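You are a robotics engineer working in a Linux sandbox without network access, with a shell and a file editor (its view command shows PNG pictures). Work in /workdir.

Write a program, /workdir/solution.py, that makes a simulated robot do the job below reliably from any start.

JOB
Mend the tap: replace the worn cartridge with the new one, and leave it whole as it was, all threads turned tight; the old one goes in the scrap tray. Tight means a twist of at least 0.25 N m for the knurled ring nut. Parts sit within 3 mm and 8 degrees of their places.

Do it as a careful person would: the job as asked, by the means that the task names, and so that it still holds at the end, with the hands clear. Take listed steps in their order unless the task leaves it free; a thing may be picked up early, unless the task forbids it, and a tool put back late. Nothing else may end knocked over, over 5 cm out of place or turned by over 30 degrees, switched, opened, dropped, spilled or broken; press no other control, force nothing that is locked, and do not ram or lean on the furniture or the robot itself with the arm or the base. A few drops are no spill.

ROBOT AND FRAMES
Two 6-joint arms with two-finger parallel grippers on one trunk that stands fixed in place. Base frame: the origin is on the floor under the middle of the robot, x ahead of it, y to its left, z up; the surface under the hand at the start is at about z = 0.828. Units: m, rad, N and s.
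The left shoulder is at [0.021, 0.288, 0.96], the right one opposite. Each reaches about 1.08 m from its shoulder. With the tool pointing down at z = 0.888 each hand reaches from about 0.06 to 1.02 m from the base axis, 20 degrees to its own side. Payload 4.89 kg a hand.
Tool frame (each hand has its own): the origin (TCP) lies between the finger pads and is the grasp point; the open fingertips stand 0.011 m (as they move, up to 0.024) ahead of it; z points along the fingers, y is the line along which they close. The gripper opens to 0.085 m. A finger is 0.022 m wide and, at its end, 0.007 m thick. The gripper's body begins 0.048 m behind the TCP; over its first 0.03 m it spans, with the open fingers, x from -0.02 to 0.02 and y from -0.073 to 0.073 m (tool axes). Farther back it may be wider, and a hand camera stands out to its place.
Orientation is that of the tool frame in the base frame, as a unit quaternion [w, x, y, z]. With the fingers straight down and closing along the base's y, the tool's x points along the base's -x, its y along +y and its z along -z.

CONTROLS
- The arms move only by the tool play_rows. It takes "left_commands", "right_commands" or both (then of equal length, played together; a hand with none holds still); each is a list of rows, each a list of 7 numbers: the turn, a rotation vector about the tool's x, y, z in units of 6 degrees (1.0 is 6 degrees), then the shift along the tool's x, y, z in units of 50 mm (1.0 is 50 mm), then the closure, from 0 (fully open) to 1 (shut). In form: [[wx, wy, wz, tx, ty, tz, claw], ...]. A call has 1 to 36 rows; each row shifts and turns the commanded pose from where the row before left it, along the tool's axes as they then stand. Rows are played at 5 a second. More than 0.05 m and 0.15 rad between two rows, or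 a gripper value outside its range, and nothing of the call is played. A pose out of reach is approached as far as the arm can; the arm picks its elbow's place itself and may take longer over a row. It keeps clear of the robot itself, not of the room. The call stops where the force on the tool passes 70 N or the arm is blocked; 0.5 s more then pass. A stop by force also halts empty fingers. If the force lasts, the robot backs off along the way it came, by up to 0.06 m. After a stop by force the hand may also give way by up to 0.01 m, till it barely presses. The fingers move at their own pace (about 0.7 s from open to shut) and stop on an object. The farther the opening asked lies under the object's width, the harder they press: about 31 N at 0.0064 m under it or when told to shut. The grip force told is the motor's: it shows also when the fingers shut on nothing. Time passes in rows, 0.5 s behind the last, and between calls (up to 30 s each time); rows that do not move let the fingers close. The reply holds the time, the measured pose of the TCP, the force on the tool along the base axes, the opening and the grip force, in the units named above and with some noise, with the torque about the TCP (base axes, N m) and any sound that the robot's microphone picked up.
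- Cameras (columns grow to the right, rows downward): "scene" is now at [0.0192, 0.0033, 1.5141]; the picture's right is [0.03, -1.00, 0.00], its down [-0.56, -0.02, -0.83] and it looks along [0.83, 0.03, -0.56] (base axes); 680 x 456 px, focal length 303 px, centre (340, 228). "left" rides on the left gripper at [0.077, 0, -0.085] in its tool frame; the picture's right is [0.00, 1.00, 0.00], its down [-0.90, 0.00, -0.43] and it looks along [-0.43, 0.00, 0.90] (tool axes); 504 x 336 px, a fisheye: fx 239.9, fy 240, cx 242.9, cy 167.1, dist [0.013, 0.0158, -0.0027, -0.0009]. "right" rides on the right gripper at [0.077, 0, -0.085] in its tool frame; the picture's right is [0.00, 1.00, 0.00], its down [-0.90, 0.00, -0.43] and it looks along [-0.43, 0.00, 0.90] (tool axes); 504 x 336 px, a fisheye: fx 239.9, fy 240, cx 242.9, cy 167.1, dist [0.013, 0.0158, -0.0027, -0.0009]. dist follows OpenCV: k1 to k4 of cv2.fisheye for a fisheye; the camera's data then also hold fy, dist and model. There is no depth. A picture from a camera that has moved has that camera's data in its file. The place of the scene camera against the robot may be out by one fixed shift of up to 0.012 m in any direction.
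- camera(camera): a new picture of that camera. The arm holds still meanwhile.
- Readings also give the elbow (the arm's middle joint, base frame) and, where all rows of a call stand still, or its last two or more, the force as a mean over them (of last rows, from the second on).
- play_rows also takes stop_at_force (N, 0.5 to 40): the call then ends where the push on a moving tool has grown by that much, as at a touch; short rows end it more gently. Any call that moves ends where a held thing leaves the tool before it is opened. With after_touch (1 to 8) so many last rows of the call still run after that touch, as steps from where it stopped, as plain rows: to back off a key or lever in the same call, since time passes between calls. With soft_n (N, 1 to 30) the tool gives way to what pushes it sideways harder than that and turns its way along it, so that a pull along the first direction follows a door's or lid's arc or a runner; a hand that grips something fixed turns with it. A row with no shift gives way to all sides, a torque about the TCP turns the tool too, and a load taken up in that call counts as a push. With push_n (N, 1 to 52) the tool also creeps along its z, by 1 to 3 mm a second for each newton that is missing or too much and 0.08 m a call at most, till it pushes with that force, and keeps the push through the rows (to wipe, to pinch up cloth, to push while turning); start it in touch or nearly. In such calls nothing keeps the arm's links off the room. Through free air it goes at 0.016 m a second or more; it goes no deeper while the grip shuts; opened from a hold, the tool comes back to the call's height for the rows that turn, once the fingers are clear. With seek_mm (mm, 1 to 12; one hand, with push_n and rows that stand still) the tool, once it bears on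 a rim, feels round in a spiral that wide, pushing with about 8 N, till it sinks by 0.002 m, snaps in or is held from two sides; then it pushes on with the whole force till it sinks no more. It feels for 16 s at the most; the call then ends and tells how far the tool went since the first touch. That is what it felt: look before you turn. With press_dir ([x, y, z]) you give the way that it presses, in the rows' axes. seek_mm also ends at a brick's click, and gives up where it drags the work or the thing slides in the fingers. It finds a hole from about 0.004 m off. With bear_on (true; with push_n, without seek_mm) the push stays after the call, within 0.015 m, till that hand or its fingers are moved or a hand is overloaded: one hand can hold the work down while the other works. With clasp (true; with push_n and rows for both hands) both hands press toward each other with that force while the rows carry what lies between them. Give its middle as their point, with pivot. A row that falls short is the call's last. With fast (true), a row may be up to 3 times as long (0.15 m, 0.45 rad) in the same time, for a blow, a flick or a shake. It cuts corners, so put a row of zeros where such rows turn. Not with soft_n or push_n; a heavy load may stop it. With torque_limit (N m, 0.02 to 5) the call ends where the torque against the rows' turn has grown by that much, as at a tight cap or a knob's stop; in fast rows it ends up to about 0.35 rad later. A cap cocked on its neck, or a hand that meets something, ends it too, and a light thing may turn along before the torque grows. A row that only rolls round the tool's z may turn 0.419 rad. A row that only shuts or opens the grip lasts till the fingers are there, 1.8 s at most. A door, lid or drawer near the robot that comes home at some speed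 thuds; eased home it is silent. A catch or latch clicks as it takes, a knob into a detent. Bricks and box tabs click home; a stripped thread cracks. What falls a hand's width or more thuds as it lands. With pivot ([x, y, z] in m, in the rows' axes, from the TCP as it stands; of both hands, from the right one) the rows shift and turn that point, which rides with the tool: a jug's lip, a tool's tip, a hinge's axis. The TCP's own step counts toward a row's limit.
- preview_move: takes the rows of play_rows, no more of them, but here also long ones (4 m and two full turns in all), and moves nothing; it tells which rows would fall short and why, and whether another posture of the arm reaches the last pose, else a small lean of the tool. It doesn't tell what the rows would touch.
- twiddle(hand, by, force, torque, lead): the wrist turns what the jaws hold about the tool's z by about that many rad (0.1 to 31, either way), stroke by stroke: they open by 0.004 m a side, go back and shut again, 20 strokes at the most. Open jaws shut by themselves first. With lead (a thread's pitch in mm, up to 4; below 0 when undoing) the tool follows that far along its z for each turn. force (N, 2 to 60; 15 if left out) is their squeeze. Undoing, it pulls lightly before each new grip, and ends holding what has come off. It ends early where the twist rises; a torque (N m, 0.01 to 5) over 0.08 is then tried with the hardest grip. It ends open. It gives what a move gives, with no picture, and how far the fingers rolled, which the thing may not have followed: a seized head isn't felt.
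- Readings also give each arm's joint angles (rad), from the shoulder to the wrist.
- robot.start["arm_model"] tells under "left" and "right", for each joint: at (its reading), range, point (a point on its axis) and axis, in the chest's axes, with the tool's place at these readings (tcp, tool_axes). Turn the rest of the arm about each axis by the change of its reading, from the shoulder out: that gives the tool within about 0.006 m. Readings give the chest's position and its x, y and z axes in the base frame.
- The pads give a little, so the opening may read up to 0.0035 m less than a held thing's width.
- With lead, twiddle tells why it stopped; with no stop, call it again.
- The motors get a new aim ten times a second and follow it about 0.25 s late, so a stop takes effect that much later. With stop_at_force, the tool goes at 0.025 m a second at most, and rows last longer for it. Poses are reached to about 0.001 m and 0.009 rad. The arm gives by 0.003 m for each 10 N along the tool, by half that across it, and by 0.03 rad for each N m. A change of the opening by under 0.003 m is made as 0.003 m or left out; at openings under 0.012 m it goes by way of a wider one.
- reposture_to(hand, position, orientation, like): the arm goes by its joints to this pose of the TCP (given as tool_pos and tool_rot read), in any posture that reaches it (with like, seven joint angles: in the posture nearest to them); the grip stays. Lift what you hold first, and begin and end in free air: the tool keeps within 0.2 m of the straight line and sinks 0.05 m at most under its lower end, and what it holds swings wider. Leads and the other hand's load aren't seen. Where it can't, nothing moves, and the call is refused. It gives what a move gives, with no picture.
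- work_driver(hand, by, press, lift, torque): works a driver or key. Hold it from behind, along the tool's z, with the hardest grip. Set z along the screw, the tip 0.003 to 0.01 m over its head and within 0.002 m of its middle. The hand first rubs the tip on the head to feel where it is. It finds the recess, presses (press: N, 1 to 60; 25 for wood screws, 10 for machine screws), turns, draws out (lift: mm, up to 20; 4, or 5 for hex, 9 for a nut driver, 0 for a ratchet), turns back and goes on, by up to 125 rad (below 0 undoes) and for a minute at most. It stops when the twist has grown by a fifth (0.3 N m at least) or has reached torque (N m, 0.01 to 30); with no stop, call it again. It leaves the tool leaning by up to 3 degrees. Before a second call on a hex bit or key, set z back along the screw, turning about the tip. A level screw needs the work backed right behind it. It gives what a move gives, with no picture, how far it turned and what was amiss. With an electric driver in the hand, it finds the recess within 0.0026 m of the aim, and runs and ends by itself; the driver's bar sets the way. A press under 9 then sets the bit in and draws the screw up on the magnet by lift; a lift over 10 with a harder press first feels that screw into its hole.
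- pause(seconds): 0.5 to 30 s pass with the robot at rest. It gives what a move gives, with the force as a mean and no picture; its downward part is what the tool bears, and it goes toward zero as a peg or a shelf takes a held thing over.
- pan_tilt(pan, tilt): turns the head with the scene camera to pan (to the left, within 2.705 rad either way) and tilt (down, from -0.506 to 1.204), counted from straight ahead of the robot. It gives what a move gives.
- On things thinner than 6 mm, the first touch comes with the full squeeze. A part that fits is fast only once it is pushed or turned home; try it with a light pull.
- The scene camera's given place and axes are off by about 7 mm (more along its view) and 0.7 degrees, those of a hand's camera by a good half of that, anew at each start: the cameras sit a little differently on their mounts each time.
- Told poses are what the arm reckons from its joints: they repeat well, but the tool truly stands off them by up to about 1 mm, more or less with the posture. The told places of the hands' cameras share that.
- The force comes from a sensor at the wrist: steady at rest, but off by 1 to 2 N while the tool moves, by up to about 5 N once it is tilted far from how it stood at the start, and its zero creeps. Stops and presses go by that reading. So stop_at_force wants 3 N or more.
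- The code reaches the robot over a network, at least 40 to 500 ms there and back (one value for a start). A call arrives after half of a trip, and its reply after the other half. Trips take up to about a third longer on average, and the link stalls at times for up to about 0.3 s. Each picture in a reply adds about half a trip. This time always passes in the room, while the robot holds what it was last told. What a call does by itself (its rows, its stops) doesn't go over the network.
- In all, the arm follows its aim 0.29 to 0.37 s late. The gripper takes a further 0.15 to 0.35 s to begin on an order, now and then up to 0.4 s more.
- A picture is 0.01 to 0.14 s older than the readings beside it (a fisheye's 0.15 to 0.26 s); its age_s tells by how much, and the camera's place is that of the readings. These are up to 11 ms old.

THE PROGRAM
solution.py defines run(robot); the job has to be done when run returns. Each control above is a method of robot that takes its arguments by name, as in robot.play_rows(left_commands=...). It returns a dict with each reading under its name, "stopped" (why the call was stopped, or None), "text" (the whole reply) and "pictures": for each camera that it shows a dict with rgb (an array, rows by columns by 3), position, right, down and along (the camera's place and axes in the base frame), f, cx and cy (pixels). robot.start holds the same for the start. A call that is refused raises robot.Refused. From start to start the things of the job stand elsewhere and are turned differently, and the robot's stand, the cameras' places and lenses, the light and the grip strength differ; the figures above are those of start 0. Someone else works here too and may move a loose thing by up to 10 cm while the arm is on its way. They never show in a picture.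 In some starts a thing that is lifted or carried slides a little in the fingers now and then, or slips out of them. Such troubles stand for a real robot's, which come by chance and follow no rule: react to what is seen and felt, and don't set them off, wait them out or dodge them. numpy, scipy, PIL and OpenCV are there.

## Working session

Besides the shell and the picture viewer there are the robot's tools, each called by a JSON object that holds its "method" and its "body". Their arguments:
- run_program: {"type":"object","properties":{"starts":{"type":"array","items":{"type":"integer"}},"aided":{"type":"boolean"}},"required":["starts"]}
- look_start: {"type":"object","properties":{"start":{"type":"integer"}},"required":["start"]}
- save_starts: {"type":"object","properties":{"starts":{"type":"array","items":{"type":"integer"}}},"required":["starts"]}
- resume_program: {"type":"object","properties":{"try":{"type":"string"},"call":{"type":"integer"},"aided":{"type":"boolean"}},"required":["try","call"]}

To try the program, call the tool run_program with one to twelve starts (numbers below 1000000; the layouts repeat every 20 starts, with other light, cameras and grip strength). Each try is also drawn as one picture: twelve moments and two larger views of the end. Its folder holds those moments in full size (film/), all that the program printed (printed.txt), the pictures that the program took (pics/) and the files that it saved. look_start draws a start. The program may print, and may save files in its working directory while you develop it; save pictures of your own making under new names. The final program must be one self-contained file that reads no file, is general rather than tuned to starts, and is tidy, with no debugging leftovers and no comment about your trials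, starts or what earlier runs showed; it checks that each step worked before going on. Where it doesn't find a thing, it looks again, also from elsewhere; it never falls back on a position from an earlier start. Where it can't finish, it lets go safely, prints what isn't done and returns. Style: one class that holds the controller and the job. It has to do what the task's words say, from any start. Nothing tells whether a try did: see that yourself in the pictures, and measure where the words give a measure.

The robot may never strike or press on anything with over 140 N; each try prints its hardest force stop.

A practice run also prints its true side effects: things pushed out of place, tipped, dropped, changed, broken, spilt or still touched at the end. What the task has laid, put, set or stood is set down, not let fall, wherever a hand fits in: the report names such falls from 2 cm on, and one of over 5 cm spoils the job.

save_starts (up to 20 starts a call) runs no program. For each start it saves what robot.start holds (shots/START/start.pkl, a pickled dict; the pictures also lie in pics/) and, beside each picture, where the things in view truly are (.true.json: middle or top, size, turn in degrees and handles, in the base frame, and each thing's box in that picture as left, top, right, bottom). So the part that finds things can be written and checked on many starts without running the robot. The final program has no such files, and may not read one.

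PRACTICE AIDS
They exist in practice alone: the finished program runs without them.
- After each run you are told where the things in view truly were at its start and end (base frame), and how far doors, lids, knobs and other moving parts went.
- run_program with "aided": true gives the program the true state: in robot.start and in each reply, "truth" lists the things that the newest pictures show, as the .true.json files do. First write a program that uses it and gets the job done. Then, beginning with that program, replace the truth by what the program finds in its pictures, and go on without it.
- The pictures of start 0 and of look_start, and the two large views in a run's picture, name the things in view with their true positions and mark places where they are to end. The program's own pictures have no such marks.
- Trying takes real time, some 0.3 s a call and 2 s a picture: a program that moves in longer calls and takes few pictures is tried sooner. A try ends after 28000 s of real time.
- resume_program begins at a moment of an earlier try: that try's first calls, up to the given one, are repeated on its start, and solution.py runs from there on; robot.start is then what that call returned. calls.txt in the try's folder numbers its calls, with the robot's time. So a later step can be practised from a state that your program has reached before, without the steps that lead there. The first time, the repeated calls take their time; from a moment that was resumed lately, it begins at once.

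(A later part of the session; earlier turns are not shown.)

{"method": "run_program", "body": {"starts": [9,10,12,13,18,19,1,4,6,8], "aided": true}}

```text
start 9: the program ran to its end; ended at 2209 s after 1013 calls; force stops 0; side effects: mx worn was dropped, not set down; picture: runs/017_start9/film.png
truly, at the start (base frame, m): spare mixer tap middle [0.527, 0.045, 0.895], turned -120.0 degrees; new cartridge middle [0.555, 0.212, 0.868], turned 61.0 degrees; cover dome middle [0.554, 0.03, 0.964], turned -120.0 degrees; tap lever middle [0.525, 0.046, 0.999], turned -120.0 degrees; scrap tray top [0.553, -0.192, 0.832], turned -100.0 degrees; scrap tray middle [0.553, -0.192, 0.843], turned -100.0 degrees; battery tester test button middle [0.696, -0.234, 0.851], slid to -0.0 (shut 0.0, open 0.003); rechargeable battery middle [0.68, -0.15, 0.853], turned -80.0 degrees; rechargeable battery middle [0.7, -0.115, 0.853], turned -80.0 degrees; battery tester middle [0.73, -0.23, 0.848], turned -84.0 degrees; ultraviolet box lid middle [0.734, -0.43, 0.885], turned to -0.0 degrees (shut 0.0, open 100.0)
truly, at the end (base frame, m): spare mixer tap middle [0.527, 0.045, 0.895], turned -120.0 degrees; cover dome middle [0.554, 0.03, 0.964], turned -114.0 degrees; tap lever middle [0.526, 0.046, 0.999], turned -119.0 degrees; worn cartridge middle [0.529, -0.187, 0.848], turned 14.0 degrees; scrap tray top [0.554, -0.192, 0.832], turned -101.0 degrees; tap parts tray middle [0.507, 0.316, 0.834], turned -84.0 degrees; mixer tap leaflet middle [0.505, 0.701, 0.961], turned -88.0 degrees; paper tissue middle [0.51, -0.65, 0.828], its own corners [[0.437, -0.606, 0.828], [0.466, -0.723, 0.828], [0.583, -0.694, 0.828], [0.554, -0.577, 0.828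]], 100% lying open; ultraviolet box start button middle [0.663, -0.51, 0.861], slid to -0.0 (shut 0.0, open 0.003)
truly, parts that move: battery tester test button slides from 0 (shut) to 3 (open) mm: -0 at the start, -0 to -0 on the way, -0 at the end; ultraviolet box lid turns from 0 (shut) to 100 (open) degrees: -0 at the start, -0 to -0 on the way, -0 at the end; ultraviolet box start button slides from 0 (shut) to 3 (open) mm: -0 at the start, -0 to -0 on the way, -0 at the end; top centre bench drawer slides from 0 (shut) to 380 (open) mm: 0 at the start, 0 to 0 on the way, 0 at the end; scent diffuser mist button slides from 0 (shut) to 3 (open) mm: -0 at the start, -0 to -0 on the way, -0 at the end; wax warmer heat dial turns from 0 (shut) to 180 (open) degrees: 0 at the start, 0 to 0 on the way, 0 at the end; middle centre bench drawer slides from 0 (shut) to 380 (open) mm: 0 at the start, 0 to 0 on the way, 0 at the end; top right bench drawer slides from 0 (shut) to 380 (open) mm: 0 at the start, 0 to 0 on the way, 0 at the end
t 2208.7 calls 1013 cpu 557 troubles 8 The tap is mended.

start 10: the program ran to its end; ended at 369 s after 159 calls; force stops 0; side effects: none; picture: runs/017_start10/film.png
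truly, at the start (base frame, m): spare mixer tap middle [0.579, -0.041, 0.895], turned -65.0 degrees; new cartridge middle [0.528, 0.145, 0.868], turned 158.0 degrees; cover dome middle [0.607, -0.028, 0.964], turned -65.0 degrees; tap lever middle [0.578, -0.042, 0.999], turned -65.0 degrees; scrap tray top [0.508, -0.296, 0.832], turned -82.0 degrees; scrap tray middle [0.508, -0.296, 0.843], turned -82.0 degrees; rechargeable battery middle [0.73, -0.25, 0.853], turned -80.0 degrees; rechargeable battery middle [0.75, -0.215, 0.853], turned -80.0 degrees; battery tester test button middle [0.746, -0.334, 0.851], slid to -0.0 (shut 0.0, open 0.003); battery tester middle [0.78, -0.33, 0.848], turned -84.0 degrees; silver ring middle [0.73, -0.09, 0.832], turned -90.0 degrees; rinsing cup middle [0.85, -0.17, 0.874], turned -90.0 degrees; ultraviolet box lid middle [0.784, -0.53, 0.885], turned to -0.0 degrees (shut 0.0, open 100.0)
truly, at the end (base frame, m): spare mixer tap middle [0.579, -0.041, 0.895], turned -65.0 degrees; new cartridge middle [0.528, 0.145, 0.868], turned 158.0 degrees; knurled ring nut middle [0.491, 0.308, 0.848], turned 51.0 degrees; cover dome middle [0.61, 0.189, 0.847], turned -56.0 degrees; tap lever middle [0.536, 0.295, 0.843], turned -86.0 degrees; worn cartridge middle [0.605, -0.028, 0.964], turned -65.0 degrees; scrap tray top [0.508, -0.296, 0.832], turned -82.0 degrees; scrap tray middle [0.508, -0.296, 0.843], turned -82.0 degrees; mixer tap leaflet middle [0.576, 0.698, 0.961], turned -87.0 degrees; tap parts tray middle [0.554, 0.247, 0.834], turned -86.0 degrees
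truly, parts that move: battery tester test button slides from 0 (shut) to 3 (open) mm: -0 at the start, -0 to -0 on the way, -0 at the end; ultraviolet box lid turns from 0 (shut) to 100 (open) degrees: -0 at the start, -0 to -0 on the way, -0 at the end; top centre bench drawer slides from 0 (shut) to 380 (open) mm: 0 at the start, 0 to 0 on the way, 0 at the end; wax warmer heat dial turns from 0 (shut) to 180 (open) degrees: 0 at the start, 0 to 0 on the way, 0 at the end; ultrasonic cleaner start button slides from 0 (shut) to 3 (open) mm: -0 at the start, -0 to -0 on the way, -0 at the end
t 368.4 calls 159 cpu 28 troubles 10 Not done: take off the ring nut; put the worn cartridge in the scrap tray; put in the new cartridge;

start 12: the program ran to its end; ended at 560 s after 292 calls; force stops 0; side effects: mx dome is still touched; picture: runs/017_start12/film.png
truly, at the start (base frame, m): spare mixer tap middle [0.613, 0.008, 0.895], turned -71.0 degrees; new cartridge middle [0.595, 0.217, 0.868], turned 36.0 degrees; cover dome middle [0.642, 0.018, 0.964], turned -71.0 degrees; tap lever middle [0.611, 0.008, 0.999], turned -71.0 degrees; scrap tray top [0.597, -0.205, 0.832], turned -122.0 degrees; scrap tray middle [0.597, -0.205, 0.843], turned -122.0 degrees; rechargeable battery middle [0.78, -0.2, 0.853], turned -80.0 degrees; rechargeable battery middle [0.8, -0.165, 0.853], turned -80.0 degrees; battery tester test button middle [0.796, -0.284, 0.851], slid to -0.0 (shut 0.0, open 0.003)
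truly, at the end (base frame, m): spare mixer tap middle [0.613, 0.008, 0.895], turned -71.0 degrees; new cartridge middle [0.641, 0.018, 0.964], turned -72.0 degrees; knurled ring nut middle [0.642, 0.018, 0.961], turned 32.0 degrees; cover dome middle [0.561, 0.227, 1.039], turned -60.0 degrees; tap lever middle [0.625, 0.359, 0.849], turned -89.0 degrees; worn cartridge middle [0.599, -0.203, 0.868], turned -62.0 degrees; scrap tray top [0.597, -0.205, 0.832], turned -122.0 degrees; tap parts tray middle [0.614, 0.29, 0.834], turned -90.0 degrees; measuring jug middle [0.84, 0.32, 0.9], turned 110.0 degrees; reading glasses middle [0.81, 0.1, 0.849], turned -78.0 degrees; top centre bench drawer middle [0.7, 0.202, 0.682], slid to 0.0 (shut 0.0, open 0.38); silver ring middle [0.78, -0.04, 0.832], turned -90.0 degrees; brass bangle middle [0.915, 0.18, 0.832], turned -90.0 degrees; wax disc middle [0.8, 0.51, 0.836], turned -80.0 degrees
truly, parts that move: battery tester test button slides from 0 (shut) to 3 (open) mm: -0 at the start, -0 to -0 on the way, -0 at the end; top centre bench drawer slides from 0 (shut) to 380 (open) mm: 0 at the start, 0 to 0 on the way, 0 at the end; wax warmer heat dial turns from 0 (shut) to 180 (open) degrees: 0 at the start, 0 to 0 on the way, 0 at the end; middle centre bench drawer slides from 0 (shut) to 380 (open) mm: 0 at the start, 0 to 0 on the way, 0 at the end; ultraviolet box lid turns from 0 (shut) to 100 (open) degrees: -0 at the start, -0 to -0 on the way, -0 at the end; top right bench drawer slides from 0 (shut) to 380 (open) mm: 0 at the start, 0 to 0 on the way, 0 at the end
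t 559.5 calls 292 cpu 37 troubles 30 Not done: press on the dome; press on the lever; check the scrap tray

start 13: the program ran to its end; ended at 728 s after 352 calls; force stops 0; side effects: none; picture: runs/017_start13/film.png
truly, at the start (base frame, m): spare mixer tap middle [0.525, -0.046, 0.895], turned -88.0 degrees; new cartridge middle [0.606, 0.16, 0.868], turned -132.0 degrees; cover dome middle [0.556, -0.045, 0.964], turned -88.0 degrees; tap lever middle [0.524, -0.046, 0.999], turned -88.0 degrees; scrap tray top [0.578, -0.284, 0.832], turned -101.0 degrees; scrap tray middle [0.578, -0.284, 0.843], turned -101.0 degrees; rechargeable battery middle [0.73, -0.25, 0.853], turned -80.0 degrees
truly, at the end (base frame, m): spare mixer tap middle [0.525, -0.046, 0.895], turned -88.0 degrees; cover dome middle [0.556, -0.045, 0.964], turned -91.0 degrees; tap lever middle [0.524, -0.046, 0.999], turned -87.0 degrees; worn cartridge middle [0.579, -0.285, 0.868], turned -101.0 degrees; scrap tray top [0.578, -0.284, 0.832], turned -101.0 degrees; tap parts tray middle [0.56, 0.258, 0.834], turned -93.0 degrees; mixer tap leaflet middle [0.561, 0.729, 0.961], turned -87.0 degrees; scrap tray middle [0.578, -0.284, 0.843], turned -101.0 degrees
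truly, parts that move: battery tester test button slides from 0 (shut) to 3 (open) mm: -0 at the start, -0 to -0 on the way, -0 at the end; wax warmer heat dial turns from 0 (shut) to 180 (open) degrees: 0 at the start, 0 to 0 on the way, 0 at the end; top centre bench drawer slides from 0 (shut) to 380 (open) mm: 0 at the start, 0 to 0 on the way, 0 at the end; middle centre bench drawer slides from 0 (shut) to 380 (open) mm: 0 at the start, 0 to 0 on the way, 0 at the end; ultraviolet box lid turns from 0 (shut) to 100 (open) degrees: -0 at the start, -0 to -0 on the way, -0 at the end; top right bench drawer slides from 0 (shut) to 380 (open) mm: 0 at the start, 0 to 0 on the way, 0 at the end; ultrasonic cleaner start button slides from 0 (shut) to 3 (open) mm: -0 at the start, -0 to -0 on the way, -0 at the end; ultraviolet box start button slides from 0 (shut) to 3 (open) mm: -0 at the start, -0 to -0 on the way, -0 at the end
t 727.9 calls 352 cpu 45 troubles 1 The tap is mended.

start 18: the program ran to its end; ended at 642 s after 310 calls; force stops 0; side effects: none; picture: runs/017_start18/film.png
truly, at the start (base frame, m): spare mixer tap middle [0.732, 0.045, 0.895], turned -103.0 degrees; new cartridge middle [0.647, 0.239, 0.868], turned -127.0 degrees; cover dome middle [0.762, 0.038, 0.964], turned -103.0 degrees; tap lever middle [0.73, 0.045, 0.999], turned -103.0 degrees; scrap tray top [0.775, -0.183, 0.832], turned -79.0 degrees; tap parts tray middle [0.7, 0.343, 0.834], turned -95.0 degrees; scrap tray middle [0.775, -0.183, 0.843], turned -79.0 degrees
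truly, at the end (base frame, m): spare mixer tap middle [0.732, 0.045, 0.895], turned -103.0 degrees; cover dome middle [0.762, 0.038, 0.964], turned -90.0 degrees; tap lever middle [0.73, 0.046, 0.999], turned -103.0 degrees; worn cartridge middle [0.776, -0.181, 0.868], turned -110.0 degrees; scrap tray top [0.775, -0.183, 0.832], turned -79.0 degrees
truly, parts that move: battery tester test button slides from 0 (shut) to 3 (open) mm: -0 at the start, -0 to -0 on the way, -0 at the end; scent diffuser mist button slides from 0 (shut) to 3 (open) mm: -0 at the start, -0 to -0 on the way, -0 at the end; top centre bench drawer slides from 0 (shut) to 380 (open) mm: 0 at the start, 0 to 0 on the way, 0 at the end; wax warmer heat dial turns from 0 (shut) to 180 (open) degrees: 0 at the start, 0 to 0 on the way, 0 at the end; middle centre bench drawer slides from 0 (shut) to 380 (open) mm: 0 at the start, 0 to 0 on the way, 0 at the end; ultraviolet box lid turns from 0 (shut) to 100 (open) degrees: -0 at the start, -0 to -0 on the way, -0 at the end; top right bench drawer slides from 0 (shut) to 380 (open) mm: 0 at the start, 0 to 0 on the way, 0 at the end
t 641.8 calls 310 cpu 31 troubles 0 The tap is mended.

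start 19: the program ran to its end; ended at 847 s after 435 calls; force stops 0; side effects: none; picture: runs/017_start19/film.png
truly, at the start (base frame, m): spare mixer tap middle [0.653, 0.095, 0.895], turned -80.0 degrees; new cartridge middle [0.756, 0.247, 0.868], turned -6.0 degrees; cover dome middle [0.683, 0.101, 0.964], turned -80.0 degrees; tap lever middle [0.651, 0.095, 0.999], turned -80.0 degrees; scrap tray top [0.652, -0.159, 0.832], turned -63.0 degrees
truly, at the end (base frame, m): spare mixer tap middle [0.653, 0.095, 0.895], turned -80.0 degrees; cover dome middle [0.683, 0.101, 0.964], turned -55.0 degrees; tap lever middle [0.651, 0.095, 0.999], turned -80.0 degrees; worn cartridge middle [0.653, -0.16, 0.868], turned -94.0 degrees; scrap tray top [0.652, -0.159, 0.832], turned -63.0 degrees
truly, parts that move: wax warmer heat dial turns from 0 (shut) to 180 (open) degrees: 0 at the start, 0 to 0 on the way, 0 at the end; top centre bench drawer slides from 0 (shut) to 380 (open) mm: 0 at the start, 0 to 0 on the way, 0 at the end; middle centre bench drawer slides from 0 (shut) to 380 (open) mm: 0 at the start, 0 to 0 on the way, 0 at the end; battery tester test button slides from 0 (shut) to 3 (open) mm: -0 at the start, -0 to -0 on the way, -0 at the end; ultraviolet box lid turns from 0 (shut) to 100 (open) degrees: -0 at the start, -0 to -0 on the way, -0 at the end; top right bench drawer slides from 0 (shut) to 380 (open) mm: 0 at the start, 0 to 0 on the way, 0 at the end; ultrasonic cleaner lid turns from 0 (shut) to 100 (open) degrees: -0 at the start, -0 to -0 on the way, -0 at the end; ultrasonic cleaner start button slides from 0 (shut) to 3 (open) mm: -0 at the start, -0 to -0 on the way, -0 at the end
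t 846.8 calls 435 cpu 44 troubles 3 The tap is mended.

start 1: the program ran to its end; ended at 730 s after 318 calls; force stops 0; side effects: none; picture: runs/017_start1/film.png
truly, at the start (base frame, m): spare mixer tap middle [0.739, 0.056, 0.895], turned -65.0 degrees; new cartridge middle [0.748, 0.244, 0.868], turned -97.0 degrees; cover dome middle [0.766, 0.069, 0.964], turned -65.0 degrees; tap lever middle [0.737, 0.055, 0.999], turned -65.0 degrees; scrap tray top [0.757, -0.202, 0.832], turned -68.0 degrees
truly, at the end (base frame, m): spare mixer tap middle [0.739, 0.056, 0.895], turned -65.0 degrees; cover dome middle [0.767, 0.069, 0.964], turned -67.0 degrees; tap lever middle [0.737, 0.055, 0.999], turned -64.0 degrees; worn cartridge middle [0.758, -0.202, 0.868], turned -69.0 degrees; scrap tray top [0.757, -0.202, 0.832], turned -68.0 degrees
truly, parts that move: top centre bench drawer slides from 0 (shut) to 380 (open) mm: 0 at the start, 0 to 0 on the way, 0 at the end; scent diffuser mist button slides from 0 (shut) to 3 (open) mm: -0 at the start, -0 to -0 on the way, -0 at the end; middle centre bench drawer slides from 0 (shut) to 380 (open) mm: 0 at the start, 0 to 0 on the way, 0 at the end; wax warmer heat dial turns from 0 (shut) to 180 (open) degrees: 0 at the start, 0 to 0 on the way, 0 at the end; battery tester test button slides from 0 (shut) to 3 (open) mm: -0 at the start, -0 to -0 on the way, -0 at the end; ultraviolet box lid turns from 0 (shut) to 100 (open) degrees: -0 at the start, -0 to -0 on the way, -0 at the end; top right bench drawer slides from 0 (shut) to 380 (open) mm: 0 at the start, 0 to 0 on the way, 0 at the end; ultraviolet box start button slides from 0 (shut) to 3 (open) mm: -0 at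 the start, -0 to -0 on the way, -0 at the end
t 729.5 calls 318 cpu 31 troubles 0 The tap is mended.

start 4: the program ran to its end; ended at 694 s after 344 calls; force stops 0; side effects: none; picture: runs/017_start4/film.png
truly, at the start (base frame, m): spare mixer tap middle [0.559, 0.069, 0.895], turned -59.0 degrees; new cartridge middle [0.585, 0.251, 0.868], turned 61.0 degrees; cover dome middle [0.585, 0.085, 0.964], turned -59.0 degrees; tap lever middle [0.557, 0.068, 0.999], turned -59.0 degrees; scrap tray top [0.511, -0.137, 0.832], turned -99.0 degrees; scrap tray middle [0.511, -0.137, 0.843], turned -99.0 degrees; tap parts tray middle [0.564, 0.34, 0.834], turned -90.0 degrees; measuring jug middle [0.79, 0.37, 0.9], turned 110.0 degrees; rechargeable battery middle [0.73, -0.15, 0.853], turned -80.0 degrees; rechargeable battery middle [0.75, -0.115, 0.853], turned -80.0 degrees; battery tester test button middle [0.746, -0.234, 0.851], slid to -0.0 (shut 0.0, open 0.003); battery tester middle [0.78, -0.23, 0.848], turned -84.0 degrees; silver ring middle [0.73, 0.01, 0.832], turned -90.0 degrees; mixer tap leaflet middle [0.561, 0.709, 0.961], turned -96.0 degrees; wax disc middle [0.75, 0.56, 0.836], turned -80.0 degrees; reading glasses middle [0.76, 0.15, 0.849], turned -78.0 degrees
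truly, at the end (base frame, m): spare mixer tap middle [0.559, 0.069, 0.895], turned -59.0 degrees; cover dome middle [0.585, 0.085, 0.964], turned -25.0 degrees; tap lever middle [0.557, 0.069, 0.999], turned -60.0 degrees; worn cartridge middle [0.51, -0.141, 0.868], turned -68.0 degrees; scrap tray top [0.511, -0.137, 0.832], turned -99.0 degrees; tap parts tray middle [0.564, 0.34, 0.834], turned -90.0 degrees; mixer tap leaflet middle [0.561, 0.709, 0.961], turned -96.0 degrees; paper tissue middle [0.56, -0.65, 0.828], its own corners [[0.487, -0.606, 0.828], [0.516, -0.723, 0.828], [0.633, -0.694, 0.828], [0.604, -0.577, 0.828]], 100% lying open
truly, parts that move: battery tester test button slides from 0 (shut) to 3 (open) mm: -0 at the start, -0 to -0 on the way, -0 at the end; top centre bench drawer slides from 0 (shut) to 380 (open) mm: 0 at the start, 0 to 0 on the way, 0 at the end; wax warmer heat dial turns from 0 (shut) to 180 (open) degrees: 0 at the start, 0 to 0 on the way, 0 at the end; middle centre bench drawer slides from 0 (shut) to 380 (open) mm: 0 at the start, 0 to 0 on the way, 0 at the end; top right bench drawer slides from 0 (shut) to 380 (open) mm: 0 at the start, 0 to 0 on the way, 0 at the end
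t 693.5 calls 344 cpu 33 troubles 1 The tap is mended.

start 6: the program ran to its end; ended at 1154 s after 511 calls; force stops 0; side effects: none; picture: runs/017_start6/film.png
truly, at the start (base frame, m): spare mixer tap middle [0.6, 0.034, 0.895], turned -71.0 degrees; new cartridge middle [0.527, 0.221, 0.868], turned 68.0 degrees; cover dome middle [0.629, 0.044, 0.964], turned -71.0 degrees; tap lever middle [0.599, 0.033, 0.999], turned -71.0 degrees; scrap tray top [0.668, -0.175, 0.832], turned -82.0 degrees; tap parts tray middle [0.598, 0.327, 0.834], turned -87.0 degrees; scrap tray middle [0.668, -0.175, 0.843], turned -82.0 degrees
truly, at the end (base frame, m): spare mixer tap middle [0.6, 0.034, 0.895], turned -71.0 degrees; cover dome middle [0.629, 0.044, 0.964], turned 40.0 degrees; tap lever middle [0.599, 0.033, 0.999], turned -71.0 degrees; worn cartridge middle [0.668, -0.175, 0.868], turned -83.0 degrees; scrap tray top [0.668, -0.175, 0.832], turned -82.0 degrees; tap parts tray middle [0.598, 0.327, 0.834], turned -87.0 degrees
truly, parts that move: battery tester test button slides from 0 (shut) to 3 (open) mm: -0 at the start, -0 to -0 on the way, -0 at the end; scent diffuser mist button slides from 0 (shut) to 3 (open) mm: -0 at the start, -0 to -0 on the way, -0 at the end; top centre bench drawer slides from 0 (shut) to 380 (open) mm: 0 at the start, 0 to 0 on the way, 0 at the end; wax warmer heat dial turns from 0 (shut) to 180 (open) degrees: 0 at the start, 0 to 0 on the way, 0 at the end; ultrasonic cleaner start button slides from 0 (shut) to 3 (open) mm: -0 at the start, -0 to -0 on the way, -0 at the end; middle centre bench drawer slides from 0 (shut) to 380 (open) mm: 0 at the start, 0 to 0 on the way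, 0 at the end; ultraviolet box lid turns from 0 (shut) to 100 (open) degrees: -0 at the start, -0 to -0 on the way, -0 at the end; top right bench drawer slides from 0 (shut) to 380 (open) mm: 0 at the start, 0 to 0 on the way, 0 at the end
t 1153.4 calls 511 cpu 45 troubles 6 The tap is mended.

start 8: the program ran to its end; ended at 641 s after 314 calls; force stops 0; side effects: none; picture: runs/017_start8/film.png
truly, at the start (base frame, m): spare mixer tap middle [0.689, -0.102, 0.895], turned -101.0 degrees; new cartridge middle [0.693, 0.104, 0.868], turned 131.0 degrees; cover dome middle [0.719, -0.108, 0.964], turned -101.0 degrees; tap lever middle [0.687, -0.102, 0.999], turned -101.0 degrees; scrap tray top [0.714, -0.354, 0.832], turned -99.0 degrees
truly, at the end (base frame, m): spare mixer tap middle [0.689, -0.102, 0.895], turned -101.0 degrees; cover dome middle [0.719, -0.108, 0.964], turned -88.0 degrees; tap lever middle [0.687, -0.102, 0.999], turned -101.0 degrees; worn cartridge middle [0.714, -0.356, 0.868], turned -100.0 degrees; scrap tray top [0.714, -0.354, 0.832], turned -99.0 degrees; mixer tap leaflet middle [0.648, 0.604, 0.961], turned -93.0 degrees
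truly, parts that move: battery tester test button slides from 0 (shut) to 3 (open) mm: -0 at the start, -0 to -0 on the way, -0 at the end; scent diffuser mist button slides from 0 (shut) to 3 (open) mm: -0 at the start, -0 to -0 on the way, -0 at the end; top centre bench drawer slides from 0 (shut) to 380 (open) mm: 0 at the start, 0 to 0 on the way, 0 at the end; wax warmer heat dial turns from 0 (shut) to 180 (open) degrees: 0 at the start, 0 to 0 on the way, 0 at the end; middle centre bench drawer slides from 0 (shut) to 380 (open) mm: 0 at the start, 0 to 0 on the way, 0 at the end; ultraviolet box lid turns from 0 (shut) to 100 (open) degrees: -0 at the start, -0 to -0 on the way, -0 at the end; top right bench drawer slides from 0 (shut) to 380 (open) mm: 0 at the start, 0 to 0 on the way, 0 at the end; ultraviolet box start button slides from 0 (shut) to 3 (open) mm: -0 at the start, -0 to -0 on the way, -0 at the end
t 640.6 calls 314 cpu 38 troubles 0 The tap is mended.
```

```bash
cd /workdir; for s in 9 10 12 13 19 4 6; do echo "== $s"; grep PRINT runs/017_start$s/log.txt | cut -c1-150 | uniq -f3 -c | head -12; done; python dev/events.py runs/017_start{9,10,12,13,19,4,6} | cut -c1-200 | grep -v 'ring nut.*0.96[0-9], .*0.96[0-9], ' | head -70
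```

```text
== 9
      1 164 t315  PRINT Trouble while trying to put the worn cartridge in the scrap tray: the worn cartridge slipped out of the fingers
      6 267 t557  PRINT Trouble while trying to put the worn cartridge in the scrap tray: the right hand has no room for the work
      1 867 t1920  PRINT Trouble while trying to put the worn cartridge in the scrap tray: the worn cartridge cannot be gripped where it lies
      1 1013 t2209  PRINT The tap is mended.
== 10
      1 123 t297  PRINT Trouble while trying to take off the ring nut: the nut does not stand where it was set down
      9 146 t346  PRINT Trouble while trying to take off the ring nut: the left hand has no room for the work
      1 159 t368  PRINT Not done: take off the ring nut; put the worn cartridge in the scrap tray; put in the new cartridge; screw the ring nut tight; press o
== 12
      1 285 t548  PRINT Trouble while trying to press on the dome: the dome did not snap home
      9 291 t557  PRINT Trouble while trying to press on the dome: the left hand has no room for the work
     10 292 t560  PRINT Trouble while trying to clear the left hand: the left hand has no room for the work
     10 292 t560  PRINT Trouble while trying to clear the right hand: the left hand has no room for the work
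      1 292 t560  PRINT Not done: press on the dome; press on the lever; check the scrap tray
== 13
      1 204 t408  PRINT Trouble while trying to put in the new cartridge: the new cartridge is not where it was
      1 352 t728  PRINT The tap is mended.
== 19
      1 216 t405  PRINT Trouble while trying to screw the ring nut tight: the left hand fell short of its aim
      2 329 t652  PRINT Trouble while trying to press on the dome: the dome did not snap home
      1 435 t847  PRINT The tap is mended.
== 4
      1 274 t571  PRINT Trouble while trying to press on the dome: the dome did not snap home
      1 344 t694  PRINT The tap is mended.
== 6
      1 187 t413  PRINT Trouble while trying to put in the new cartridge: the new cartridge slipped out of the fingers
      1 307 t712  PRINT Trouble while trying to press on the dome: the dome did not snap home
      1 333 t760  PRINT Trouble while trying to press on the dome: the dome slipped out of the fingers
      3 372 t858  PRINT Trouble while trying to press on the dome: the dome did not snap home
      1 511 t1153  PRINT The tap is mended.
== runs/017_start9
  t 310-313 worn cartridge [0.552, 0.032, 1.023, -120.0, 0] -> [0.527, -0.187, 0.848, 14.0, 90] | in R [ 2.2  1.9 29.5] -162 -> [ 82.5  -7.2 189.8] -20 w 0.0
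  t 1996-1998 knurled ring nut [0.564, 0.311, 0.901, -7.0, 0] -> [0.564, 0.311, 1.036, -4.0, 0] | in L [ 1.6  0.1 14.8] -7 -> [ 1.  -0.1 15.6] -4 w 0.0493
  t 2129-2131 cover dome [0.463, 0.268, 0.907, -114.0, 1] -> [0.462, 0.268, 1.04, -114.0, 1] | in L [ 1.1 -0.1  9.8] -114 -> [ 1.4  0.2 12.2] -114 w 0.0561
   67:pop 106:pop 313:thud 2147:snap 2186:snap
== runs/017_start10
  t 286-288 tap lever [0.542, 0.295, 0.849, -86.0, 0] -> [0.54, 0.295, 0.848, -86.0, 4] | in L [-50.9   4.1 110.9] -67 -> [-49.5   3.5  35.9] -67 w 0.0488
  t 288-290 tap lever [0.54, 0.295, 0.848, -86.0, 4] -> [0.536, 0.295, 0.843, -86.0, 23] | in L [-49.5   3.5  35.9] -67 -> [-46.1   2.1  28.2] -67 w 0.0488
  t 290-292 knurled ring nut [0.492, 0.307, 0.857, 49.0, 0] -> [0.491, 0.308, 0.848, 51.0, 20] | in L [-0.6 -0.8 14.3] 68 -> [ 0.7 -0.1 23.3] 70 w 0.0651
   83:pop 132:pop
== runs/017_start12
   63:pop 105:pop
== runs/017_start13
   74:pop 119:pop 658:snap 703:snap
== runs/017_start19
  t 113-116 cover dome [0.683, 0.102, 1.043, -80.0, 0] -> [0.629, 0.293, 1.041, -93.0, 1] | in L [ 0.9 -0.1  8.9] -80 -> [ 1.  -0.7 11.1] -80 w 0.0569
  t 240-242 knurled ring nut [0.683, 0.102, 0.977, 26.0, 0] -> [0.683, 0.101, 1.023, 28.0, 4] | in L [ 1.6 -0.9 14.6] 42 -> [ 1.9 -0.4 17. ] 44 w 0.0491
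  t 256-257 knurled ring nut [0.719, 0.319, 0.841, 15.0, 2] -> [0.719, 0.319, 0.84, 15.0, 0] | in L [ 0.8 -0.8 17.6] 44 -> [ 0.8 -0.8 18.6] 44 w 0.0652
  t 376-378 new cartridge [0.755, 0.248, 1.01, -6.0, 1] -> [0.68, 0.099, 1.01, -73.0, 0] | in L [ 3.   0.9 41.5] -90 -> [ 3.4 -0.3 42. ] -84 w 0.0121
  t 398-400 knurled ring nut [0.719, 0.319, 0.84, 15.0, 0] -> [0.718, 0.314, 0.84, 16.0, 0] | in L [ 0.6 -1.4 90.5] 15 -> [ 2.6 -7.3 65.1] 16 w 0.0648
  t 400-402 knurled ring nut [0.718, 0.314, 0.84, 16.0, 0] -> [0.712, 0.266, 0.84, 15.0, 0] | in L [ 2.6 -7.3 65.1] 16 -> [  7.4 -53.7  25.8] 15 w 0.0648
  t 754-762 cover dome [0.63, 0.29, 1.043, -90.0, 0] -> [0.679, 0.119, 1.044, -23.0, 1] | in L [-0.1  0.8  9.3] 107 -> [-1.8 -0.1  9. ] 111 w 0.056
   68:pop 108:pop 776:snap 821:snap
== runs/017_start4
   71:pop 114:pop 628:snap 669:snap
== runs/017_start6
  t 408-410 new cartridge [0.526, 0.222, 0.928, 69.0, 1] -> [0.528, 0.229, 0.868, 68.0, 0] | in L [ 1.7  0.6 42.4] -90 -> [  0.5  -8.1 182.8] -91 w 0.0
  t 717-720 cover dome [0.629, 0.044, 1.05, -56.0, 1] -> [0.552, 0.262, 1.051, -50.0, 1] | in L [0.7 0.  2.4] -56 -> [0.9 0.2 1.5] -50 w 0.0564
  t 732-733 cover dome [0.55, 0.263, 0.851, -51.0, 1] -> [0.55, 0.262, 0.847, -51.0, 0] | in L [1.5 0.2 1.6] -50 -> [ 1.4 -0.8  5.6] -50 w 0.0721
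  t 756-758 cover dome [0.551, 0.262, 0.859, -51.0, 0] -> [0.548, 0.268, 0.85, -50.0, 6] | in L [-0.3 -0.2  9.1] -73 -> [-0.1  6.4 66.1] -72 w 0.0456
  t 758-760 cover dome [0.548, 0.268, 0.85, -50.0, 6] -> [0.547, 0.272, 0.847, -50.0, 0] | in L [-0.1  6.4 66.1] -72 -> [-0.7 10.4 69.2] -72 w 0.0
  t 831-840 cover dome [0.547, 0.271, 1.044, -50.0, 0] -> [0.621, 0.066, 1.043, 19.0, 0] | in L [0.6 0.9 8.1] 147 -> [-0.7  0.3  8.8] 153 w 0.0564
  t 852-855 cover dome [0.629, 0.044, 0.965, -14.0, 0] -> [0.63, 0.044, 0.964, -10.0, 0] | in L [ 0.2 -0.1  8.4] 153 -> [-0.1  0.5  4. ] 157 w 0.0561
  t 961-963 cover dome [0.552, 0.262, 0.85, 39.0, 1] -> [0.552, 0.262, 0.847, 39.0, 0] | in L [-0.4  0.6  2.4] -146 -> [-0.3  0.6  5.4] -146 w 0.0728
  t 1031-1032 cover dome [0.551, 0.262, 0.85, 39.0, 0] -> [0.551, 0.261, 0.847, 39.0, 0] | in L [-1.  -0.4  2.3] -167 -> [-1.6  0.6  5.3] -167 w 0.0728
   80:pop 128:pop 410:thud 1073:snap 1125:snap
```

```bash
cd /workdir; sed -n '/> press_on dome/,/> press_on lever/p' runs/017_start4/log.txt | cut -c1-175 | grep -v ' \. l [0-9]* at' 
```

```text
255 t532  > press_on dome
255 t532   > offer left dome
255 t532    > pick_up left dome
261 t541     = measure dome True q0.72 err [ 0.1 -0.3  0.5] yaw -0.8 tilt 0.0/0 cpu0
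263 t545     . l 2 stop_a=8 at [618.7 331.6 855.7] F [-0.2  0.   0.3] Tz -0.02 w72.5  
265 t549     . l 5 stop_a=20 at [618.2 330.9 867.1] F [ 0.1 -0.2 -0.8] Tz -0.03 w56.8  
270 t558    = measure_grip left dome q0.59 grip [ 0.5 -0.2 22.9] [ 0.1 -0.2] err [0.4 0.2 1.2] yaw -0.8 tilt 0.2/1 PRIOR [0.4 0.6 0.1] yaw -0.8 tilt 0.3/1 cpu0
270 t558    = measure tap True q0.68 err [-0.6 -0.2  0.5] yaw -0.2 tilt 0.0/0 cpu0
271 t560    = gap left 57.8 cpu0
272 t566    . l 27 stop_a=6 at [585.6  84.8 973.1] F [ 0.  -0.2  0.8] Tz 0.01 w56.8 the force on the tool changed by a 
272 t566    = gap left 2.2 cpu0
273 t568   . l 9 stop_a=26 at [586.6  85.  967. ] F [ 0.1 -0.2  1.6] Tz -0.01 w56.8 the force on the tool changed by a 
274 t571   . l 9 stop_a=38 at [586.1  85.  967. ] F [-0.1 -0.3  1.9] Tz -0.02 w56.8 the force on the tool changed by a 
274 t571   !! the dome did not snap home
274 t571  PRINT Trouble while trying to press on the dome: the dome did not snap home
275 t574  . l 2 stop_a=18 at [ 585.5   85.  1021.4] F [ 0.1 -0.1 -0.6] Tz -0.02 w56.8  
275 t574  > put_down left
280 t581   = measure_grip left dome q0.33 grip [ 0.5 -0.3 21.4] [ 0.1 -0.2] err [ 0.9 -0.8 -2.6] yaw -2.0 tilt 0.5/1 PRIOR [ 0.9 -0.7 -4.1] yaw -2.0 tilt 0.5/1 cpu0
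280 t581   = measure parts tray True q0.85 err [ 0.6 -0.9  0.5] yaw 0.0 tilt 0.0/0 cpu0
280 t581   = measure lever True q0.51 err [-1.2  0.4  0.5] yaw -3.9 tilt 0.0/0 cpu0
283 t588   . l 18 stop_a=3.5 at [617.4 277.7 851.4] F [-0.3  0.   0.6] Tz -0.02 w56.8 the force on the tool changed by a 
288 t594   = measure dome True q0.71 err [-0.  -1.2  0.5] yaw -3.0 tilt 0.0/0 cpu0
288 t594  > press_on dome
288 t594   > offer left dome
288 t594    > pick_up left dome
294 t601     = measure dome True q0.72 err [ 0.2 -1.   0.5] yaw -3.0 tilt 0.0/0 cpu0
296 t606     . l 2 stop_a=8 at [616.6 277.1 856. ] F [0.1 0.1 0.2] Tz -0.01 w73.5  
298 t610     . l 5 stop_a=20 at [616.6 277.4 868.3] F [-0.1 -0.3 -0.5] Tz -0.02 w56.5  
303 t618    = measure_grip left dome q0.58 grip [ 0.4 -0.2 23. ] [-0.2  0.2] err [ 0.6 -0.6  1.1] yaw -3.0 tilt 0.2/0 PRIOR [ 0.6 -0.5  0.1] yaw -3.0 tilt 0.2/0 cpu0
303 t618    = measure tap True q0.60 err [-0.4 -0.3  0.5] yaw -0.3 tilt 0.0/0 cpu0
304 t620    = gap left 58.0 cpu0
305 t626    . l 27 stop_a=6 at [585.8  85.3 973.3] F [-0.1  0.   0.5] Tz -0.01 w56.5 the force on the tool changed by a 
305 t626    = gap left 2.3 cpu0
306 t628   . l 9 stop_a=26 at [585.9  85.4 969. ] F [-1.1  0.   1.3] Tz 0.02 w56.0 the force on the tool changed by a snap
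308 t633    . l 2 stop_a=18 at [ 585.8   85.  1024. ] F [ 0.2  0.1 -0.4] Tz -0.02 w72.0  
310 t634    = measure tap True q0.69 err [-0.  -0.5  0.5] yaw -0.2 tilt 0.0/0 cpu0
310 t634   = confirm left dome q0.63 dz -0.4 err [ 0.6 -0.6 -0.9] yaw -33.9 tilt 0.0/0 cpu1
311 t636  . l 1 stop_a=18 at [ 585.6   85.4 1041.7] F [ 0.4 -0.1 -0.4] Tz -0.04 w72.0  
311 t636  > press_on lever
```

```bash
cd /workdir; for s in 12 19 6; do echo == $s; sed -n '/> press_on dome/,/> press_on lever/p' runs/017_start$s/log.txt | cut -c1-165 | grep -E 'grip left dome|gap|stop_a=(6|26|38)|PRINT' | uniq -f3 | head -24; done
```

```text
== 12
281 t535    = measure_grip left dome q0.57 grip [-0.1  0.2 22.6] [-0.2 -0.3] err [0.5 0.4 0.7] yaw -0.0 tilt 0.0/0 PRIOR [ 0.5  0.7 -0.2] yaw -0.0 tilt 0.0/0 cpu0
282 t536    = gap left 58.0 cpu0
283 t542    . l 27 stop_a=6 at [642.4  18.  972.9] F [ 0.1 -1.   1.3] Tz 0.02 w56.7 the force on the tool changed by a 
283 t542    = gap left 2.3 cpu0
284 t545   . l 9 stop_a=26 at [643.1  17.9 968.3] F [-1.5 -1.2  1.9] Tz 0.0 w56.7 the force on the tool changed by a 
285 t548   . l 9 stop_a=38 at [643.   18.  968.2] F [-0.7 -0.5  3.9] Tz 0.04 w56.7 the force on the tool changed by a 
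285 t548  PRINT Trouble while trying to press on the dome: the dome did not snap home
291 t557   = measure_grip left dome q0.58 grip [-0.1 -0.1 18.1] [-0.2 -0.3] err [ 1.  -0.3  0.5] yaw -0.0 tilt 0.1/0 PRIOR [ 1.1 -0.  -4. ] yaw -0.0 tilt 0.0/0 cpu0
291 t557  PRINT Trouble while trying to press on the dome: the left hand has no room for the work
292 t560  PRINT Trouble while trying to clear the left hand: the left hand has no room for the work
292 t560  PRINT Trouble while trying to clear the right hand: the left hand has no room for the work
292 t560  PRINT Not done: press on the dome; press on the lever; check the scrap tray
== 19
325 t638    = measure_grip left dome q0.55 grip [ 0.3  0.4 23.1] [ 0.1 -0.1] err [1.5 1.2 0.4] yaw -2.3 tilt 0.2/0 PRIOR [ 1.5  1.1 -0.3] yaw -2.3 tilt 0.2/0 cpu0
326 t640    = gap left 57.9 cpu0
327 t646    . l 27 stop_a=6 at [685.4 101.6 973. ] F [ 0.2 -1.5  1.9] Tz 0.04 w56.0 the force on the tool changed by a 
327 t646    = gap left 1.9 cpu0
328 t649   . l 9 stop_a=26 at [686.1 101.2 967.8] F [ 0.2 -2.2  4.5] Tz 0.05 w56.0 the force on the tool changed by a 
329 t652   . l 9 stop_a=38 at [686.5 101.5 967.9] F [ 1.5 -1.4  4. ] Tz 0.01 w56.0 the force on the tool changed by a 
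329 t652  PRINT Trouble while trying to press on the dome: the dome did not snap home
335 t661   = measure_grip left dome q0.54 grip [ 0.3  0.4 19.8] [ 0.2 -0.1] err [ 2.   1.1 -0.5] yaw -3.7 tilt 0.3/0 PRIOR [ 2.   1.1 -3.8] yaw -3.7 tilt 0.3/0 cpu0
358 t697    = measure_grip left dome q0.52 grip [ 0.4  0.4 24.3] [-0.1 -0.1] err [1.7 0.9 0.5] yaw -4.2 tilt 0.1/0 PRIOR [1.8 0.8 0.1] yaw -4.2 tilt 0.1/0 cpu0
359 t699    = gap left 58.5 cpu0
360 t705    . l 27 stop_a=6 at [685.8 101.6 974.1] F [ 0.4 -0.8  2. ] Tz 0.01 w56.0 the force on the tool changed by a 
360 t705    = gap left 1.8 cpu0
361 t708   . l 9 stop_a=26 at [686.1 101.9 968. ] F [ 0.6 -0.6  2.2] Tz 0.02 w56.0 the force on the tool changed by a 
362 t710   . l 9 stop_a=38 at [686.6 101.8 968. ] F [ 1.  -0.4  5.3] Tz 0.02 w56.0 the force on the tool changed by a 
362 t710  PRINT Trouble while trying to press on the dome: the dome did not snap home
368 t720   = measure_grip left dome q0.38 grip [ 0.4  0.3 22.6] [-0.1 -0.1] err [ 2.   1.3 -2.9] yaw -2.6 tilt 0.1/0 PRIOR [ 2.   1.4 -4.6] yaw -2.6 tilt 0.1/0 cpu0
392 t765    = measure_grip left dome q0.58 grip [-0.3 -0.7 23. ] [0.5 0.2] err [0.8 1.7 1.2] yaw -6.4 tilt 0.2/1 PRIOR [ 0.8  1.5 -0.5] yaw -6.4 tilt 0.2/1 cpu0
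393 t767    = gap left 58.0 cpu0
394 t773    . l 27 stop_a=6 at [685.2 101.2 974.2] F [ 0.1 -0.7  2.3] Tz 0.02 w56.0 the force on the tool changed by a 
394 t773    = gap left 3.2 cpu0
395 t776   . l 9 stop_a=26 at [685.4 101.5 967. ] F [-1.1  0.4  2.2] Tz -0.21 w56.0 the force on the tool changed by a snap
== 6
303 t697    = measure_grip left dome q0.61 grip [ 0.1  0.6 22.6] [-0.  -0.3] err [0.6 0.5 1.3] yaw -0.6 tilt 0.0/0 PRIOR [0.6 0.8 0. ] yaw -0.6 tilt 0.0/0 cpu0
304 t700    = gap left 57.9 cpu0
305 t706    . l 27 stop_a=6 at [629.3  44.  973.3] F [ 1.  -0.6  0.8] Tz 0.0 w56.8 the force on the tool changed by a 
305 t706    = gap left 2.7 cpu0
306 t709   . l 9 stop_a=26 at [630.4  44.  967.7] F [ 0.2 -0.5  1.8] Tz 0.01 w56.8 the force on the tool changed by a 
307 t712   . l 9 stop_a=38 at [630.1  44.2 967.5] F [ 0.9 -0.7  2.5] Tz -0.02 w56.8 the force on the tool changed by a 
307 t712  PRINT Trouble while trying to press on the dome: the dome did not snap home
313 t723   = measure_grip left dome q0.16 grip [ 0.1  0.6 22.6] [-0.  -0.3] err [ 1.   1.1 -6.2] yaw -6.5 tilt 0.1/1 PRIOR [ 1.   1.1 -6.2] yaw -6.5 tilt 0.1/1 cpu0
333 t760  PRINT Trouble while trying to press on the dome: the dome slipped out of the fingers
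368 t843    = measure_grip left dome q0.62 grip [ 0.1 -0.3 23.1] [-0.   0.1] err [-0.3  1.   1.1] yaw 149.7 tilt 0.4/0 PRIOR [-0.3  0.9  0.2] yaw 149.7 tilt 0.4/0 cp
369 t845    = gap left 58.3 cpu0
370 t852    . l 27 stop_a=6 at [628.8  43.9 973.4] F [ 0.8 -0.3  1.9] Tz 0.01 w56.4 the force on the tool changed by a 
370 t852    = gap left 2.3 cpu0
371 t855   . l 9 stop_a=26 at [629.9  44.5 968. ] F [1.5 0.1 1.9] Tz 0.01 w56.1 the force on the tool changed by a 
372 t858   . l 9 stop_a=38 at [629.7  44.2 968. ] F [ 1.5 -0.4  2.9] Tz 0.03 w56.1 the force on the tool changed by a 
372 t858  PRINT Trouble while trying to press on the dome: the dome did not snap home
378 t869   = measure_grip left dome q0.14 grip [ 0.1 -0.3 23.1] [-0.   0.1] err [ 0.1  0.9 -3.6] yaw 146.2 tilt 0.3/1 PRIOR [ 0.1  0.9 -3.6] yaw 146.2 tilt 0.3/1 cpu
403 t926    = measure_grip left dome q0.56 grip [-0.  -0.1 23.5] [0.2 0. ] err [-0.3  0.6  1.4] yaw 145.3 tilt 0.5/1 PRIOR [-0.3  0.3  0.2] yaw 145.3 tilt 0.5/1 cpu0
404 t929    = gap left 58.0 cpu0
405 t935    . l 27 stop_a=6 at [628.8  44.  974.1] F [0.8 0.3 2.1] Tz 0.0 w56.8 the force on the tool changed by a 
405 t935    = gap left 2.6 cpu0
406 t938   . l 9 stop_a=26 at [629.7  43.9 967.4] F [-0.7  2.3 26.5] Tz 0.01 w56.8  
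407 t941   . l 9 stop_a=38 at [630.2  43.9 967.5] F [-1.9  0.2  3.4] Tz -0.02 w56.8 the force on the tool changed by a 
407 t941  PRINT Trouble while trying to press on the dome: the dome did not snap home
```

```bash
cd /workdir; grep -v ' \. [lr] [0-9]* at' runs/017_start10/log.txt | cut -c1-175 | sed -n '9,200p' | grep -v 'stop_a=\(8\|20\|18\)\|torque' | head -60
```

```text
 30 t 64   = calibrate left parts tray [-2.4  2.1 -1.3] [ 1.4 -4.5 -0. ] err [-0.4  0.1  0.5] yaw 0.2 tilt 0.0/0 cpu5
 30 t 64  > pick_up left lever
 34 t 73   = measure tap True q0.63 err [0.1 0.1 0.5] yaw 0.4 tilt 0.0/0 cpu1
 39 t 84  > put_down left
 44 t 93   = measure_grip left lever q0.57 grip [ 0.1  0.2 24.4] [-0.  0.] err [-0.4  0.3  0.3] yaw -0.1 tilt 0.3/0 PRIOR [-0.4  0.1 -0.4] yaw 0.1 tilt 0.3/0 cpu0
 44 t 93   = measure parts tray True q0.73 err [ 0.6 -0.9  0.5] yaw 0.2 tilt 0.0/0 cpu0
 44 t 93   = measure new cartridge True q0.37 err [-1.  -1.5 -0. ] yaw 1.8 tilt 0.0/0 cpu1
 47 t102   . l 18 stop_a=3.5 at [574.2 297.6 856.6] F [ 0.5 -0.2 -0.4] Tz -0.01 w41.6 the force on the tool changed by a 
 52 t109   = measure lever True q0.66 err [-0.9 -0.   0.5] yaw 0.1 tilt 0.0/0 cpu0
 53 t113  > pick_up left dome
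 59 t122   = measure tap True q0.60 err [-0.   0.3  0.5] yaw 0.1 tilt 0.0/0 cpu0
 64 t134  > put_down left
 69 t142   = measure_grip left dome q0.46 grip [ 0.4  0.1 23.8] [-0.1  0.2] err [0.4 0.1 0.4] yaw 0.1 tilt 0.4/0 PRIOR [0.5 0.1 0.2] yaw 0.1 tilt 0.4/0 cpu0
 69 t142   = measure parts tray True q0.84 err [-0.2 -0.7  0.5] yaw 0.1 tilt 0.0/0 cpu0
 69 t142   = measure lever True q0.47 err [-1.2  1.2  0.5] yaw -2.1 tilt 0.0/0 cpu0
 69 t142   = measure new cartridge True q0.57 err [-1.4 -0.8 -0. ] yaw -1.6 tilt 0.0/0 cpu0
 72 t151   . l 18 stop_a=3.5 at [610.1 189.1 856. ] F [-0.1 -0.1  1.5] Tz -0.01 w56.3 the force on the tool changed by a 
 77 t157   = measure dome True q0.69 err [-0.7 -0.3  0.5] yaw 0.1 tilt 0.0/0 cpu0
 78 t161  > pick_up left nut
 83 t168   = measure tap True q0.52 err [-0.3  0.4  0.5] yaw 0.1 tilt 0.0/0 cpu0
 86 t176   > unscrew left
108 t270  > put_down left
113 t279   = measure_grip left nut q0.08 grip [-0.4 -0.2 26.7] [-0.1 -0.3] err [ 0.   0.4 -4.3] yaw -105.0 tilt 0.2/0 PRIOR [ 0.   0.4 -4.3] yaw -105.0 tilt 0.2/0 cpu0
113 t279   = measure parts tray True q0.68 err [-1.2 -0.8  0.5] yaw 0.3 tilt 0.0/0 cpu0
113 t279   = measure lever True q0.60 err [  39.  -239.9    0.5] yaw 14.8 tilt 0.0/0 cpu0
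118 t290   . l 18 stop_a=3.5 at [491.8 308.1 871.3] F [0.1 0.4 0.9] Tz -0.02 w48.8 the force on the tool changed by a 
123 t297   = measure nut False q0.24 err [ 1.  -0.5 -8. ] yaw -106.4 tilt 0.0/20 cpu0
123 t297   !! the nut does not stand where it was set down
123 t297  PRINT Trouble while trying to take off the ring nut: the nut does not stand where it was set down
124 t301  > pick_up left nut
124 t301   > find left nut
140 t330    = inspect left nut True q0.47 [493.  306.9 840.6] err [-0.6 -0.1  0.1] yaw -141.8 tilt 20.1/20 cpu3
146 t346   = measure nut True q0.59 err [-113.8  112.7    0.1] yaw -141.8 tilt 20.1/20 cpu0
146 t346   !! the left hand has no room for the work
146 t346  PRINT Trouble while trying to take off the ring nut: the left hand has no room for the work
147 t350  > pick_up left nut
148 t351   !! the left hand has no room for the work
148 t351  PRINT Trouble while trying to take off the ring nut: the left hand has no room for the work
149 t354  > pick_up left nut
150 t356   !! the left hand has no room for the work
150 t356  PRINT Trouble while trying to take off the ring nut: the left hand has no room for the work
150 t356  > pick_up left nut
151 t357   !! the left hand has no room for the work
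151 t357  PRINT Trouble while trying to take off the ring nut: the left hand has no room for the work
151 t357  > pick_up left nut
152 t358   !! the left hand has no room for the work
152 t358  PRINT Trouble while trying to take off the ring nut: the left hand has no room for the work
152 t358  > pick_up left nut
153 t360   !! the left hand has no room for the work
153 t360  PRINT Trouble while trying to take off the ring nut: the left hand has no room for the work
153 t360  > pick_up left nut
154 t361   !! the left hand has no room for the work
154 t361  PRINT Trouble while trying to take off the ring nut: the left hand has no room for the work
154 t361  > pick_up left nut
155 t362   !! the left hand has no room for the work
155 t362  PRINT Trouble while trying to take off the ring nut: the left hand has no room for the work
155 t362  > pick_up left nut
156 t364   !! the left hand has no room for the work
156 t364  PRINT Trouble while trying to take off the ring nut: the left hand has no room for the work
159 t368  PRINT Not done: take off the ring nut; put the worn cartridge in the scrap tray; put in the new cartridge; screw the ring nut tight; press on the dome; press on the 
```

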